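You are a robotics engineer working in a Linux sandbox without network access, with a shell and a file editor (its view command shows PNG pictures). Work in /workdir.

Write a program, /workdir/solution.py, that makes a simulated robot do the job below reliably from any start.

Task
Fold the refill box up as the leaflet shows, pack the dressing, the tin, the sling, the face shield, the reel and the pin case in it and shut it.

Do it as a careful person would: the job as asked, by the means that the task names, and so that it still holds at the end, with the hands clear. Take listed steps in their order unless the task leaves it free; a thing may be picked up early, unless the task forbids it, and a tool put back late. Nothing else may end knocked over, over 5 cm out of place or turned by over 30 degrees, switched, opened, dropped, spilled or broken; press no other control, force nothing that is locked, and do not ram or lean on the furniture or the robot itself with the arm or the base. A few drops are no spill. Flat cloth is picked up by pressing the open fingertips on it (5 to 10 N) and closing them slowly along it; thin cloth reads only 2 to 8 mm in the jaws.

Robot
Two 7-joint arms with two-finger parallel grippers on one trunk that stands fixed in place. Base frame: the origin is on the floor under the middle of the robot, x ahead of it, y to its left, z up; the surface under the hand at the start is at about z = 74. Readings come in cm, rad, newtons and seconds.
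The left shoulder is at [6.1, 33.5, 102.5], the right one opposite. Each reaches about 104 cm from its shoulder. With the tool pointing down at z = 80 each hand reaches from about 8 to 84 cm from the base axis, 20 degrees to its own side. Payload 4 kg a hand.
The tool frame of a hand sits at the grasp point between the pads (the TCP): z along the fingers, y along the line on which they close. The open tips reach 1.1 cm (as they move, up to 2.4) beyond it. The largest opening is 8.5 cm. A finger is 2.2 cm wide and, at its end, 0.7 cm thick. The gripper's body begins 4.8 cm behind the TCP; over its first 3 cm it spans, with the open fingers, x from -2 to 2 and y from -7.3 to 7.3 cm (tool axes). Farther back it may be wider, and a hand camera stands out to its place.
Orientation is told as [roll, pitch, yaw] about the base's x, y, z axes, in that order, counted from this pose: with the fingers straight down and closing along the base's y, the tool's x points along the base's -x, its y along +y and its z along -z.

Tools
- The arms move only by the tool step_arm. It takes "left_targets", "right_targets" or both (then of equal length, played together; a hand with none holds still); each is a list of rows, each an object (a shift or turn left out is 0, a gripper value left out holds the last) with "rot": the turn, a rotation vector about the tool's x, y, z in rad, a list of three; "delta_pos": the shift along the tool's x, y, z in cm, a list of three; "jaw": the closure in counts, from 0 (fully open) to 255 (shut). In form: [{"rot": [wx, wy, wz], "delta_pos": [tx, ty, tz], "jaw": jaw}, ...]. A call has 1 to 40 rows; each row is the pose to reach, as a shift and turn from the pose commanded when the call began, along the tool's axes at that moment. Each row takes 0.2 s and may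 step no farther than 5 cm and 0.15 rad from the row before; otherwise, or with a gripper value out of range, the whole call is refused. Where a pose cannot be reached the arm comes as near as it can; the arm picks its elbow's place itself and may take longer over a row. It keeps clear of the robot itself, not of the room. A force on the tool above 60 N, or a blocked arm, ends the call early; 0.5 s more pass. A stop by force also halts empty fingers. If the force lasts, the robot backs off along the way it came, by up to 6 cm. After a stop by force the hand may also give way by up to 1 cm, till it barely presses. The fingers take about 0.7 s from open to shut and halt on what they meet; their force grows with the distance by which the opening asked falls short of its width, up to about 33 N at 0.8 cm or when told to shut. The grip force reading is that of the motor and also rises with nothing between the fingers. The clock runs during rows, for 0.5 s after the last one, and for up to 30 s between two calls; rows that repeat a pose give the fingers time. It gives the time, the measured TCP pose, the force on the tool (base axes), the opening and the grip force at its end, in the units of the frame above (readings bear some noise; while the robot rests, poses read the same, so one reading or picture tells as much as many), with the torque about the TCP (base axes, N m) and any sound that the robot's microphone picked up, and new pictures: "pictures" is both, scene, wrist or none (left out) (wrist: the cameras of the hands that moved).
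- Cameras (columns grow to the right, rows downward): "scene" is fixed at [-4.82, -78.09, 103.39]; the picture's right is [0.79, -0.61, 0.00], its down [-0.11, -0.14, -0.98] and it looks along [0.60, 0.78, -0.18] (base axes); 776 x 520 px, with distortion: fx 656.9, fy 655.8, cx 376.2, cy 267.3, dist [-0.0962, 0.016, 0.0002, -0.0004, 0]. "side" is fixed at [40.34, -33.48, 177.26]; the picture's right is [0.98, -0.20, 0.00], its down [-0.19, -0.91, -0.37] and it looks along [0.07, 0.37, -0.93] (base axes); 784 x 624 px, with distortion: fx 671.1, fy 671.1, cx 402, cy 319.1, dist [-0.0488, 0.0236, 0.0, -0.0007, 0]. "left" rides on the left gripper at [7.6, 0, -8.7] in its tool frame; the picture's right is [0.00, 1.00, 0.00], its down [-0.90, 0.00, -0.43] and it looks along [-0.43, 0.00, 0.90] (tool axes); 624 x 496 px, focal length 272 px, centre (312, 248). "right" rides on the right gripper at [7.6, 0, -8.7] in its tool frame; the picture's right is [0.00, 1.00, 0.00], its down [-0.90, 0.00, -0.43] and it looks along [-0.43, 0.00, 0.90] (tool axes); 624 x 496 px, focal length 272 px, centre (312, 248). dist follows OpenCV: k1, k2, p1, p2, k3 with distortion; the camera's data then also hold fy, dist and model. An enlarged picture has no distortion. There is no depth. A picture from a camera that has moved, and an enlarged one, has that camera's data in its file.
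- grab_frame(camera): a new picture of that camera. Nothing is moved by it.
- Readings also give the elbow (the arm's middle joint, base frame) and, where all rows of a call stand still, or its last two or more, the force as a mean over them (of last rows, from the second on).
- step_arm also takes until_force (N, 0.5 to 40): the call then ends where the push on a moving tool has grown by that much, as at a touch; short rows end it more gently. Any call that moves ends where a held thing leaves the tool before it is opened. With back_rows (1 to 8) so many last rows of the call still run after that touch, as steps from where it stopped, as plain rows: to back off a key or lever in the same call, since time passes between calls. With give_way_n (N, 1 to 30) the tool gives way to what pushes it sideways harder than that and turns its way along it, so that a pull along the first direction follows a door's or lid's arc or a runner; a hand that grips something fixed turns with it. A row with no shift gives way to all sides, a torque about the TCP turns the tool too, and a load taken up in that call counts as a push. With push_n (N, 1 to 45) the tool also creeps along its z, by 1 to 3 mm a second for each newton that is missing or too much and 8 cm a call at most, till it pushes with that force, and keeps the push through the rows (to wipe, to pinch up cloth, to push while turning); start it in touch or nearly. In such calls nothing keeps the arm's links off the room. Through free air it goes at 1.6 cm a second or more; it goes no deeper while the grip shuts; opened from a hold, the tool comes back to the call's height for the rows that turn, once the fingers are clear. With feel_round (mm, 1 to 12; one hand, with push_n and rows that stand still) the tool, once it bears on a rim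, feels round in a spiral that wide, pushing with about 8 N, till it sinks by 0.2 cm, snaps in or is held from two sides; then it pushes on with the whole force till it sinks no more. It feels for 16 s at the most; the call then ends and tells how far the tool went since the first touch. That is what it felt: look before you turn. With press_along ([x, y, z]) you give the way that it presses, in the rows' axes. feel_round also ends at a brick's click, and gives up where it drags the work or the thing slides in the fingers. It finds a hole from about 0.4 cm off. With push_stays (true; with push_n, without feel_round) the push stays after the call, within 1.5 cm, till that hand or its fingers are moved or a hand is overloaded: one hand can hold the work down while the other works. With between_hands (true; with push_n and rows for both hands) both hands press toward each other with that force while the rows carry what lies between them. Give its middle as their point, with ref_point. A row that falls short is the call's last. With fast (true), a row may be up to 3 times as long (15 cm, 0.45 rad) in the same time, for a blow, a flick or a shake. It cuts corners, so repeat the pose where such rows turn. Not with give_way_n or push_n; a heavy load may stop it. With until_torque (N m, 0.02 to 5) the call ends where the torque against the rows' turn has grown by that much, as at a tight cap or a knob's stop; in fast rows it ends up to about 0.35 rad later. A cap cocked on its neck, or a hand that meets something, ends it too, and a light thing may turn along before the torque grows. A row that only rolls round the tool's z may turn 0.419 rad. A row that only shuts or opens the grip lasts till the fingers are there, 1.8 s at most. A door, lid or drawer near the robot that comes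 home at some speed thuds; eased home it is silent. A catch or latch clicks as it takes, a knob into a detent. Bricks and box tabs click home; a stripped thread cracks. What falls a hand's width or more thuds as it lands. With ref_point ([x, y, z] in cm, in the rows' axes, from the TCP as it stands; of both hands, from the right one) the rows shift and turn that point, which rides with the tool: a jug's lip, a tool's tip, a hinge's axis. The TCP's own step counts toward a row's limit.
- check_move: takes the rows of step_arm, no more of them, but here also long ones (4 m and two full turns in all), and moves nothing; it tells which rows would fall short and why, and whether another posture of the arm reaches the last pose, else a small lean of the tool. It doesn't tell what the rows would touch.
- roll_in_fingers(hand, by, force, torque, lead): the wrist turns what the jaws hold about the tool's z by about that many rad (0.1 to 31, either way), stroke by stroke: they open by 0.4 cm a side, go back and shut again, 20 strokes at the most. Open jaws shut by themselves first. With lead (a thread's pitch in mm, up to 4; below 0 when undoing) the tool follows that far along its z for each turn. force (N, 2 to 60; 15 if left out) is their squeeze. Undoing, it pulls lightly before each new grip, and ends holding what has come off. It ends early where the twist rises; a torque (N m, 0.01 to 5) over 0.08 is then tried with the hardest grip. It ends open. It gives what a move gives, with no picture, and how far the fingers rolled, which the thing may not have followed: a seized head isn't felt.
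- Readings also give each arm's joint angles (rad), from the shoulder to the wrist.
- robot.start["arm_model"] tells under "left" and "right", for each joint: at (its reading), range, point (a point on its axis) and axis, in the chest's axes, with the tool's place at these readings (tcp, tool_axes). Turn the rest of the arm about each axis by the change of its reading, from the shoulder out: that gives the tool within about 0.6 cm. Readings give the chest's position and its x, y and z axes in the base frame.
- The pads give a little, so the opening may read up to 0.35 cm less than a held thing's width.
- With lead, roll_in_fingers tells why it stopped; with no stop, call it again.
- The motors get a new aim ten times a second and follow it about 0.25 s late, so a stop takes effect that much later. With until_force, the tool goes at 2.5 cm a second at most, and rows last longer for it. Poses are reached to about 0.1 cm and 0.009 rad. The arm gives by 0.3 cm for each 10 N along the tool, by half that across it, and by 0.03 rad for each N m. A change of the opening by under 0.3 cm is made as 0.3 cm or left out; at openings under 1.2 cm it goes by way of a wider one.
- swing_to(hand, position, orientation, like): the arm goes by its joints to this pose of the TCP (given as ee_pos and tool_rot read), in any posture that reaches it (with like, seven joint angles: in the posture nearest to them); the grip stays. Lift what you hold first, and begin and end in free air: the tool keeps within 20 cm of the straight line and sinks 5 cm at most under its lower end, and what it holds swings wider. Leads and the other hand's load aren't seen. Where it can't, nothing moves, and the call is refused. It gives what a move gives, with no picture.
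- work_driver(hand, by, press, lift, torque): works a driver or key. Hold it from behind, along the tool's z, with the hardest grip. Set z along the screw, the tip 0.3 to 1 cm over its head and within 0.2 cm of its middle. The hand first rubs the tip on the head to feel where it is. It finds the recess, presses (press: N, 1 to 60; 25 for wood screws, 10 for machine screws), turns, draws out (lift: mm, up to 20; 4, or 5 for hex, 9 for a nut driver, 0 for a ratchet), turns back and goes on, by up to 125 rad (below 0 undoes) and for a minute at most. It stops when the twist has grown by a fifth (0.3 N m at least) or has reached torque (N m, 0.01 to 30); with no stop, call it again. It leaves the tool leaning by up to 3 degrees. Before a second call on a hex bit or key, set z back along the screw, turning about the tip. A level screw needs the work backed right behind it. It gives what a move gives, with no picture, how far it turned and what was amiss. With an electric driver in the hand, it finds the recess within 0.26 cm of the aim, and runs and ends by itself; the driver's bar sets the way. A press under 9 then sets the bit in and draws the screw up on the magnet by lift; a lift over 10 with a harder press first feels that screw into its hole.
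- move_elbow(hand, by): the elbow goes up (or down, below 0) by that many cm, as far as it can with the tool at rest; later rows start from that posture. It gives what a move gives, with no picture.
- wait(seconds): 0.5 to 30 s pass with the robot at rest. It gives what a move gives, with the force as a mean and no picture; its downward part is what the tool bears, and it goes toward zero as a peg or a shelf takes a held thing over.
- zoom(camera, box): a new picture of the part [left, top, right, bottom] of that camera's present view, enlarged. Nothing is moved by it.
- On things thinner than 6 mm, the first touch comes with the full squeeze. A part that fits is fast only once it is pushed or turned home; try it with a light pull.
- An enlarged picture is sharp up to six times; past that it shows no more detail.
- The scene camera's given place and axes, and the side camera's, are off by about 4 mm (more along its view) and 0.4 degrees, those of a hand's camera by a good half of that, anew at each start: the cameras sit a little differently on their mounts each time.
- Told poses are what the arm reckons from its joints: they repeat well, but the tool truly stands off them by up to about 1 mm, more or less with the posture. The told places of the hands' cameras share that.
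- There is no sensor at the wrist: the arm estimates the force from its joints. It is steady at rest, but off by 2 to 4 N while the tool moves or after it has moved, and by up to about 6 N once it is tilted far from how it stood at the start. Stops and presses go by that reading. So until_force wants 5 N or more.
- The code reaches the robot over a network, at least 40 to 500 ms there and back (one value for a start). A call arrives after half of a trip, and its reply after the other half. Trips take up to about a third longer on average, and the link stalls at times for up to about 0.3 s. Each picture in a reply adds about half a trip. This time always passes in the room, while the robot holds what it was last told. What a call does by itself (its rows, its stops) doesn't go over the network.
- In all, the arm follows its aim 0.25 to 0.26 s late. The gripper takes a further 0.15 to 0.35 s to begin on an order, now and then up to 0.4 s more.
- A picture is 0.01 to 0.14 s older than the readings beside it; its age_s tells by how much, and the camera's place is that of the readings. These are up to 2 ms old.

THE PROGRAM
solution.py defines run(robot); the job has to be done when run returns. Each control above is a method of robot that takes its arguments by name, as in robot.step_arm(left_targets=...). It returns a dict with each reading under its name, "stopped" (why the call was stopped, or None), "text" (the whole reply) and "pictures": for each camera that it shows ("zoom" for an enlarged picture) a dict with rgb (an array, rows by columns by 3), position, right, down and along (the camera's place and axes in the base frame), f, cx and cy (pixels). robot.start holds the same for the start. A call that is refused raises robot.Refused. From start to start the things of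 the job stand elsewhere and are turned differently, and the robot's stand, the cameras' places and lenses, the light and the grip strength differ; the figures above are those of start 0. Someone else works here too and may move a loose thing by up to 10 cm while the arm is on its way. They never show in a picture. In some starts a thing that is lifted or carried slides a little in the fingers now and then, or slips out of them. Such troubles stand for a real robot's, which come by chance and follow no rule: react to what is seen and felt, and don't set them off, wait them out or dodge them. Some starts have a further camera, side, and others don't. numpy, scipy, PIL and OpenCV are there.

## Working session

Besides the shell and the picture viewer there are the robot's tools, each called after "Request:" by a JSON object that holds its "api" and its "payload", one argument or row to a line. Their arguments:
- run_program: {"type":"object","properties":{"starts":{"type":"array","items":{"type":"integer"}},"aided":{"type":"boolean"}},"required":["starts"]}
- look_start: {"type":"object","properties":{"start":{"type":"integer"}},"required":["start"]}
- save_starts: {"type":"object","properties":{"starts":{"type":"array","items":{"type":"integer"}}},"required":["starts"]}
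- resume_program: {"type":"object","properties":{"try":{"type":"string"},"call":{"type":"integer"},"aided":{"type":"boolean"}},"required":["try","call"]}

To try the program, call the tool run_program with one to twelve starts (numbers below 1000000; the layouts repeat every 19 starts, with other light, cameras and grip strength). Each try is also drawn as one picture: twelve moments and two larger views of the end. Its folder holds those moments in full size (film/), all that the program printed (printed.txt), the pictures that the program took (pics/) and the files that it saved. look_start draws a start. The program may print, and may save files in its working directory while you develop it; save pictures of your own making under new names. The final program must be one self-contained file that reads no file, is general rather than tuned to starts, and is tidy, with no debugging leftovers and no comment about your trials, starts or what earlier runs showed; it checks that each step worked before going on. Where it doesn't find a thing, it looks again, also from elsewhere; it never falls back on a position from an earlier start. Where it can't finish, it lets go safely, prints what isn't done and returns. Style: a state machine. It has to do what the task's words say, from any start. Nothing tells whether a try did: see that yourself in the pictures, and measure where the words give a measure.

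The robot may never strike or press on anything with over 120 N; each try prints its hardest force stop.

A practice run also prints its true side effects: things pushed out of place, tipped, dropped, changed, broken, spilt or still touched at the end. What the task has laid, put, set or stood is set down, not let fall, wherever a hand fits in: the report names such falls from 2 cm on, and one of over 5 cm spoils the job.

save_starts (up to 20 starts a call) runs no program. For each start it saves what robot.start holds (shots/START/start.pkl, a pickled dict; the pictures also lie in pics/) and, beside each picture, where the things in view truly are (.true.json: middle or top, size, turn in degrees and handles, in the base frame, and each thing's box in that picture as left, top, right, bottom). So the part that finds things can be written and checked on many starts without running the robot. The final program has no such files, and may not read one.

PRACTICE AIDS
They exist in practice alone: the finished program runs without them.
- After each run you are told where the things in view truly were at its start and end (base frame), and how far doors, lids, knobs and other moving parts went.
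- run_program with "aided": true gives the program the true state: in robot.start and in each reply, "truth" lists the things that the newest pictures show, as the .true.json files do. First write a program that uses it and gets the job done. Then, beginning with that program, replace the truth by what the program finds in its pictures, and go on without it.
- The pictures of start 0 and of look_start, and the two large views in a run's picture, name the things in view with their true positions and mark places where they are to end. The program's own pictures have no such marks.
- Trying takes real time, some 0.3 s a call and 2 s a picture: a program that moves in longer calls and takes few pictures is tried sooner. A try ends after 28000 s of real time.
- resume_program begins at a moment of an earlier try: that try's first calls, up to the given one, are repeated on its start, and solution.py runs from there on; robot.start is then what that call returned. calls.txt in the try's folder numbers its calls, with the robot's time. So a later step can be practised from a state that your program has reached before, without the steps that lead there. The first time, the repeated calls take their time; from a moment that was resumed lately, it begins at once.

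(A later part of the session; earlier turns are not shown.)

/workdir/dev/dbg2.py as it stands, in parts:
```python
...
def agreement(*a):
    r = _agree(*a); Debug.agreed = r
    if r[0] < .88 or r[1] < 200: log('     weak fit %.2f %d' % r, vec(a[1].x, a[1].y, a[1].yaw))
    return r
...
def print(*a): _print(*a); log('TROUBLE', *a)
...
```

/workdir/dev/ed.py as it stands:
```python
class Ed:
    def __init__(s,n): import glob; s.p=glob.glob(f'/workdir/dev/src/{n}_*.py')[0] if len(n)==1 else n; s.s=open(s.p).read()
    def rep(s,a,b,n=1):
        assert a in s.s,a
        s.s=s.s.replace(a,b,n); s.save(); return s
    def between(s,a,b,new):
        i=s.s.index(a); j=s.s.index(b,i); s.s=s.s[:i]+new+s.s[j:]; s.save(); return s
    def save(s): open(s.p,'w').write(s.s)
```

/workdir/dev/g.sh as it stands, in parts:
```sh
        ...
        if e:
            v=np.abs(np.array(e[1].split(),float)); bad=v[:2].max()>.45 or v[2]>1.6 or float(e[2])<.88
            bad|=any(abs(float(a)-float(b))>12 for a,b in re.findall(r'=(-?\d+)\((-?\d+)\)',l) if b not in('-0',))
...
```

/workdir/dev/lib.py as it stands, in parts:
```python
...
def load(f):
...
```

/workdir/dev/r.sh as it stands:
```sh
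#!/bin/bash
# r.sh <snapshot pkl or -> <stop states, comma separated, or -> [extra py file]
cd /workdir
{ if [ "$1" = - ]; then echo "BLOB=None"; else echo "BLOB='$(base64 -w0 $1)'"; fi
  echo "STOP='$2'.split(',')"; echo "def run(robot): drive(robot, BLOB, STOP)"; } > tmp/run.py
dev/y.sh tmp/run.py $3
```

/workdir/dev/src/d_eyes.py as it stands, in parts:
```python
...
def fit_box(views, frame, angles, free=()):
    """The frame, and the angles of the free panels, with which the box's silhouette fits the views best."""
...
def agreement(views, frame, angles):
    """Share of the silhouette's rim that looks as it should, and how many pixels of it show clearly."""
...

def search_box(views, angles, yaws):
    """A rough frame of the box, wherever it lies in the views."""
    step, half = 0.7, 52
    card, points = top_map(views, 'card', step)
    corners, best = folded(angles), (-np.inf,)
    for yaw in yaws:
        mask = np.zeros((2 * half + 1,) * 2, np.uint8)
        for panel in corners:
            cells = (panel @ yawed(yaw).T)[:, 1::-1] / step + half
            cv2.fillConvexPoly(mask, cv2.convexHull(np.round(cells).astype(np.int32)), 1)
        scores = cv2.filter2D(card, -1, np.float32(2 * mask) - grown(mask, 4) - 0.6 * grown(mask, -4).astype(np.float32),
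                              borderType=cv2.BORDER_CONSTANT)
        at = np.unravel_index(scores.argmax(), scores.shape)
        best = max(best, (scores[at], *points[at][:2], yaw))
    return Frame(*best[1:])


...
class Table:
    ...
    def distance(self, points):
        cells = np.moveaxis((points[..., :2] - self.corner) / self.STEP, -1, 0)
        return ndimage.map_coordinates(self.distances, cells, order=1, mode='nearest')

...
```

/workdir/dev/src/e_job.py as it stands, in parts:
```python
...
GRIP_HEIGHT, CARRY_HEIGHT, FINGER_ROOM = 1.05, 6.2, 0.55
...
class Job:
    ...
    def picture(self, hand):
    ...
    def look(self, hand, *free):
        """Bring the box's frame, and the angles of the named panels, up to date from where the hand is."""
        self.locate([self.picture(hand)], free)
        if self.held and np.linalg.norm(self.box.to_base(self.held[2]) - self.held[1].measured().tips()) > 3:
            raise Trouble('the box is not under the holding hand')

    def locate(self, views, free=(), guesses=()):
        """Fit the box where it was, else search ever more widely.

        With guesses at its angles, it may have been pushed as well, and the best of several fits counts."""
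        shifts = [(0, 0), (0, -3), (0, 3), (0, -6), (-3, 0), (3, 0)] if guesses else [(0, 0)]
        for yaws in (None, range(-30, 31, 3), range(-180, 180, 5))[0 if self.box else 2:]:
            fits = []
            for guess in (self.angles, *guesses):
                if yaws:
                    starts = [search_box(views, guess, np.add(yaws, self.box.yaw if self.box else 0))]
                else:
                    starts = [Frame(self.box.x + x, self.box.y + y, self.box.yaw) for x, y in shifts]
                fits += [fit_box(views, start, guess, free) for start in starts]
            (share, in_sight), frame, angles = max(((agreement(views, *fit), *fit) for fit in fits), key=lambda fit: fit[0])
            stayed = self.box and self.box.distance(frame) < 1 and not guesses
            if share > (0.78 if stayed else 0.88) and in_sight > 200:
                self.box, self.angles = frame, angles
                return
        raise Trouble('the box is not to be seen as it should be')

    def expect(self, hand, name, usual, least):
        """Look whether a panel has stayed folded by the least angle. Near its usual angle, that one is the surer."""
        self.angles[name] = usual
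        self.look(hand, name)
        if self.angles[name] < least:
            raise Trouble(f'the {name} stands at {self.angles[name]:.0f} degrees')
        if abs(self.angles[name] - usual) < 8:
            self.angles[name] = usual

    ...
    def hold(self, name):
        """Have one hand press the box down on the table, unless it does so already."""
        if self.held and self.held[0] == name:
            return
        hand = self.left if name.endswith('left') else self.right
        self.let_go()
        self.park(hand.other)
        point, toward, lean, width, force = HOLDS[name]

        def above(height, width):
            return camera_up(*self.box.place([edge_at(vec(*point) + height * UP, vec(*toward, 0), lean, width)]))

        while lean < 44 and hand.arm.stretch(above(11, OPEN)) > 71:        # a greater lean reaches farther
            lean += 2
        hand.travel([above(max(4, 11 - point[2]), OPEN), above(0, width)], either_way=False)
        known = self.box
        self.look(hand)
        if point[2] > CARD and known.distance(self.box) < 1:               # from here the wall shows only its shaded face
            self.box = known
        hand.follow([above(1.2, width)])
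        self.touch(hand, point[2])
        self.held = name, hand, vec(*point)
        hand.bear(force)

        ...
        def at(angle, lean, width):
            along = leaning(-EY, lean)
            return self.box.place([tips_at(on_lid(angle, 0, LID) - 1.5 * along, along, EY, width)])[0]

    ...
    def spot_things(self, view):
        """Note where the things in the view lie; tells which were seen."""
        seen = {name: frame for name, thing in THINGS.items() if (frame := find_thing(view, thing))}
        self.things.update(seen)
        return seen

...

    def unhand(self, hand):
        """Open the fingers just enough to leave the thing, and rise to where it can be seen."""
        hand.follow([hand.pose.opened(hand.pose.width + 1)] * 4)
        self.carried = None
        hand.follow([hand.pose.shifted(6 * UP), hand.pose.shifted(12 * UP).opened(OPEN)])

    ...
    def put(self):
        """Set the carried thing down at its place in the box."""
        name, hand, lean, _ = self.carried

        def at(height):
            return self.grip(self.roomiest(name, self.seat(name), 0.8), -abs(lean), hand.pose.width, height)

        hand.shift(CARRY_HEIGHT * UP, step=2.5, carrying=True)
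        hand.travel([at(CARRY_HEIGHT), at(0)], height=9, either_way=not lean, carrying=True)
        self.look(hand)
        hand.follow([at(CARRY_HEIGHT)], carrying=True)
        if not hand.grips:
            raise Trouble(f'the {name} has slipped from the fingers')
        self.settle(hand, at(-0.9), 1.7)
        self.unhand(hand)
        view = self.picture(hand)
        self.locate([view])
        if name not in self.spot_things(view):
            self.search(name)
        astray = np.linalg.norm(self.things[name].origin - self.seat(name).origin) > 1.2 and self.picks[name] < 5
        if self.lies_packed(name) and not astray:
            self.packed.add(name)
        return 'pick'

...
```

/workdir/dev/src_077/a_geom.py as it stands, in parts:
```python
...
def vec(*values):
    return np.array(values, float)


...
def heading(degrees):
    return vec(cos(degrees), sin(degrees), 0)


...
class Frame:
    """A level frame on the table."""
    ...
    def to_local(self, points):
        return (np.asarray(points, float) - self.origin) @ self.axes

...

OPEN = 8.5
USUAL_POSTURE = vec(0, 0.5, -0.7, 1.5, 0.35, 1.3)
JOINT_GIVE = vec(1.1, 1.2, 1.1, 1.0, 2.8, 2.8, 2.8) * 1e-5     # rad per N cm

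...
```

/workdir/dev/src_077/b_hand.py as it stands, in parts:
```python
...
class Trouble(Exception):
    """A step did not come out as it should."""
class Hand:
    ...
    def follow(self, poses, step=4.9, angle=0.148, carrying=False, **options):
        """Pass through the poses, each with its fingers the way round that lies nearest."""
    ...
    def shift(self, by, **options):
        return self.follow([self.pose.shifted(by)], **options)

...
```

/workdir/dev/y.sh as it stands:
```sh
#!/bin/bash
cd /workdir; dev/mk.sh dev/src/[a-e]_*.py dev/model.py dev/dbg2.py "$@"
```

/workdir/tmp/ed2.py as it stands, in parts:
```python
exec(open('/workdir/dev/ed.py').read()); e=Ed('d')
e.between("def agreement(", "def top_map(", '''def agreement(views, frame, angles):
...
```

```bash
cd /workdir; cat > tmp/ed3.py <<'EOF'
exec(open('/workdir/dev/ed.py').read()); e=Ed('e')
e.between("    def locate(self, views, free=(), guesses=()):", "    def expect(", '''    def locate(self, views, free=(), guesses=()):
        """Fit the box where it was, else round about, else wherever it lies. Its angles may also be near one of the guesses."""
        def here(_):
            return [self.box]

        def round_about(angles):
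            places = [self.box.origin + 6 * heading(way) for way in range(0, 360, 60)]
            return [fit_box(views, Frame(x, y, self.box.yaw), angles)[0] for x, y, _ in places]

        def anywhere(angles):
            return [fit_box(views, search_box(views, angles), angles)[0]]

        for starts in (here, round_about, anywhere) if self.box else (anywhere,):
            fits = [fit_box(views, start, guess, free) for guess in (self.angles, *guesses) for start in starts(guess)]
            (share, in_sight), frame, angles = max(((agreement(views, *fit), *fit) for fit in fits), key=lambda fit: fit[0])
            stayed = self.box and self.box.distance(frame) < 1 and not guesses
            if (share > 0.82 and in_sight > 150) if stayed else (share > 0.93 and in_sight > 350):
                self.box, self.angles = frame, angles
                return
        raise Trouble('the box is not to be seen as it should be')

''')
e.rep('''    def unhand(self, hand):''','''    def look_inside(self, hand):
        """A picture of the box, with the camera moved in between its sides, from where the card shows best."""
        x = self.box.to_local(hand.pose.p + hand.pose.R @ CAMERA)[0]
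        if abs(x) > 9:
            hand.shift(self.box.axes[:, 0] * (8 * np.sign(x) - x), step=2.5, carrying=bool(self.carried))
        view = self.picture(hand)
        self.locate([view])
        return view

    def unhand(self, hand):''')
e.rep('''        self.look(hand)
        hand.follow([at(CARRY_HEIGHT)], carrying=True)
''','''        self.look_inside(hand)
        hand.follow([at(CARRY_HEIGHT)], step=2.5, carrying=True)
''')
e.rep('''        view = self.picture(hand)
        self.locate([view])
        if name not in self.spot_things(view):
''','''        if name not in self.spot_things(self.look_inside(hand)):
''')
d=Ed('d')
d.rep("def search_box(views, angles, yaws):","def search_box(views, angles):").rep("    for yaw in yaws:\n","    for yaw in range(-180, 180, 5):\n")
a=Ed('a')
a.rep("OPEN = 8.5\n","OPEN = 8.5\nCAMERA = vec(7.6, 0, -8.7)\n")
EOF
python3 tmp/ed3.py
cat > tmp/o4.py <<'EOF'
exec(open('/workdir/dev/lib.py').read())
import multiprocessing as mp
def one(run):
    cv2.setNumThreads(1); out=[]; sv=[]; prev=None
    for f in sorted(glob.glob(run+'/v*.pkl')):
        d=pickle.load(open(f,'rb')); by='/'.join(d['by'])
        if 'survey' in by:
            v,d=load(f); sv.append(v)
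            if len(sv)>1:
                fr,a=fit_box(sv,search_box(sv,d['angles']),d['angles']); out.append((f,'survey%d'%len(sv),agreement(sv,fr,a)))
        elif 'slide' in by:
            v,d=load(f)
            if prev is None: prev=v; continue
            vs=[prev,v]; prev=None; fr,a=fit_box(vs,Frame(*d['box']),d['angles']); out.append((f,'slide',agreement(vs,fr,a)))
        elif 'expect' in by:
            v,d=load(f); fr,a=fit_box([v],Frame(*d['box']),d['angles']); out.append((f,by,agreement([v],fr,a)))
    return out
with mp.Pool(2) as p: R=sum(p.map(one,sorted(glob.glob('runs/07[0-3]_*'))),[])
by=collections.defaultdict(list)
for r in R: by[r[1]].append(r)
for k,rs in by.items():
    a=np.array([r[2] for r in rs]); print(k,len(rs),np.percentile(a[:,0],[0,5,50]),a[:,1].min().round())
for r in sorted(R,key=lambda r:r[2][0])[:8]: print(r[0][5:],r[1][-28:],np.round(r[2],2))
EOF
time python3 tmp/o4.py
```

```text
survey2 17 [0.99 0.99 1.  ] 1146.0
slide 98 [0.99 1.   1.  ] 1247.0
crease/expect/look 96 [0.97 1.   1.  ] 617.0
crease_inner_wall/expect/look 18 [0.81 0.82 1.  ] 676.0
raise_front_wall/expect/look 16 [0.94 0.97 1.  ] 705.0
raise_near_side/expect/look 16 [0.99 1.   1.  ] 930.0
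press_tabs/expect/look 15 [1. 1. 1.] 469.0
crease_flap/expect/look 14 [1. 1. 1.] 599.0
raise_back_wall/expect/look 14 [0.98 0.98 1.  ] 636.0
071_start18/v099.pkl rease_inner_wall/expect/look [  0.81 891.59]
071_start8/v098.pkl rease_inner_wall/expect/look [  0.82 857.58]
072_start6/v128.pkl raise_front_wall/expect/look [  0.94 704.52]
073_start13/v087.pkl crease/expect/look [  0.97 783.64]
073_start13/v109.pkl raise_front_wall/expect/look [  0.97 826.51]
072_start1/v234.pkl raise_back_wall/expect/look [  0.98 664.67]
073_start13/v101.pkl rease_inner_wall/expect/look [  0.98 864.72]
071_start9/v234.pkl raise_back_wall/expect/look [  0.98 699.47]
real	0m35.908s
user	1m4.818s
sys	0m1.212s
```

```bash
cd /workdir; sed -i 's/if r\[0\] < .88 or r\[1\] < 200/if r[0] < .95 or r[1] < 400/' dev/dbg2.py; sed -i 's/float(e\[2\])<.88/float(e[2])<.95/' dev/g.sh; dev/r.sh - -; python3 -c "import ast;ast.parse(open('solution.py').read())"
```

```text
(no output)
```

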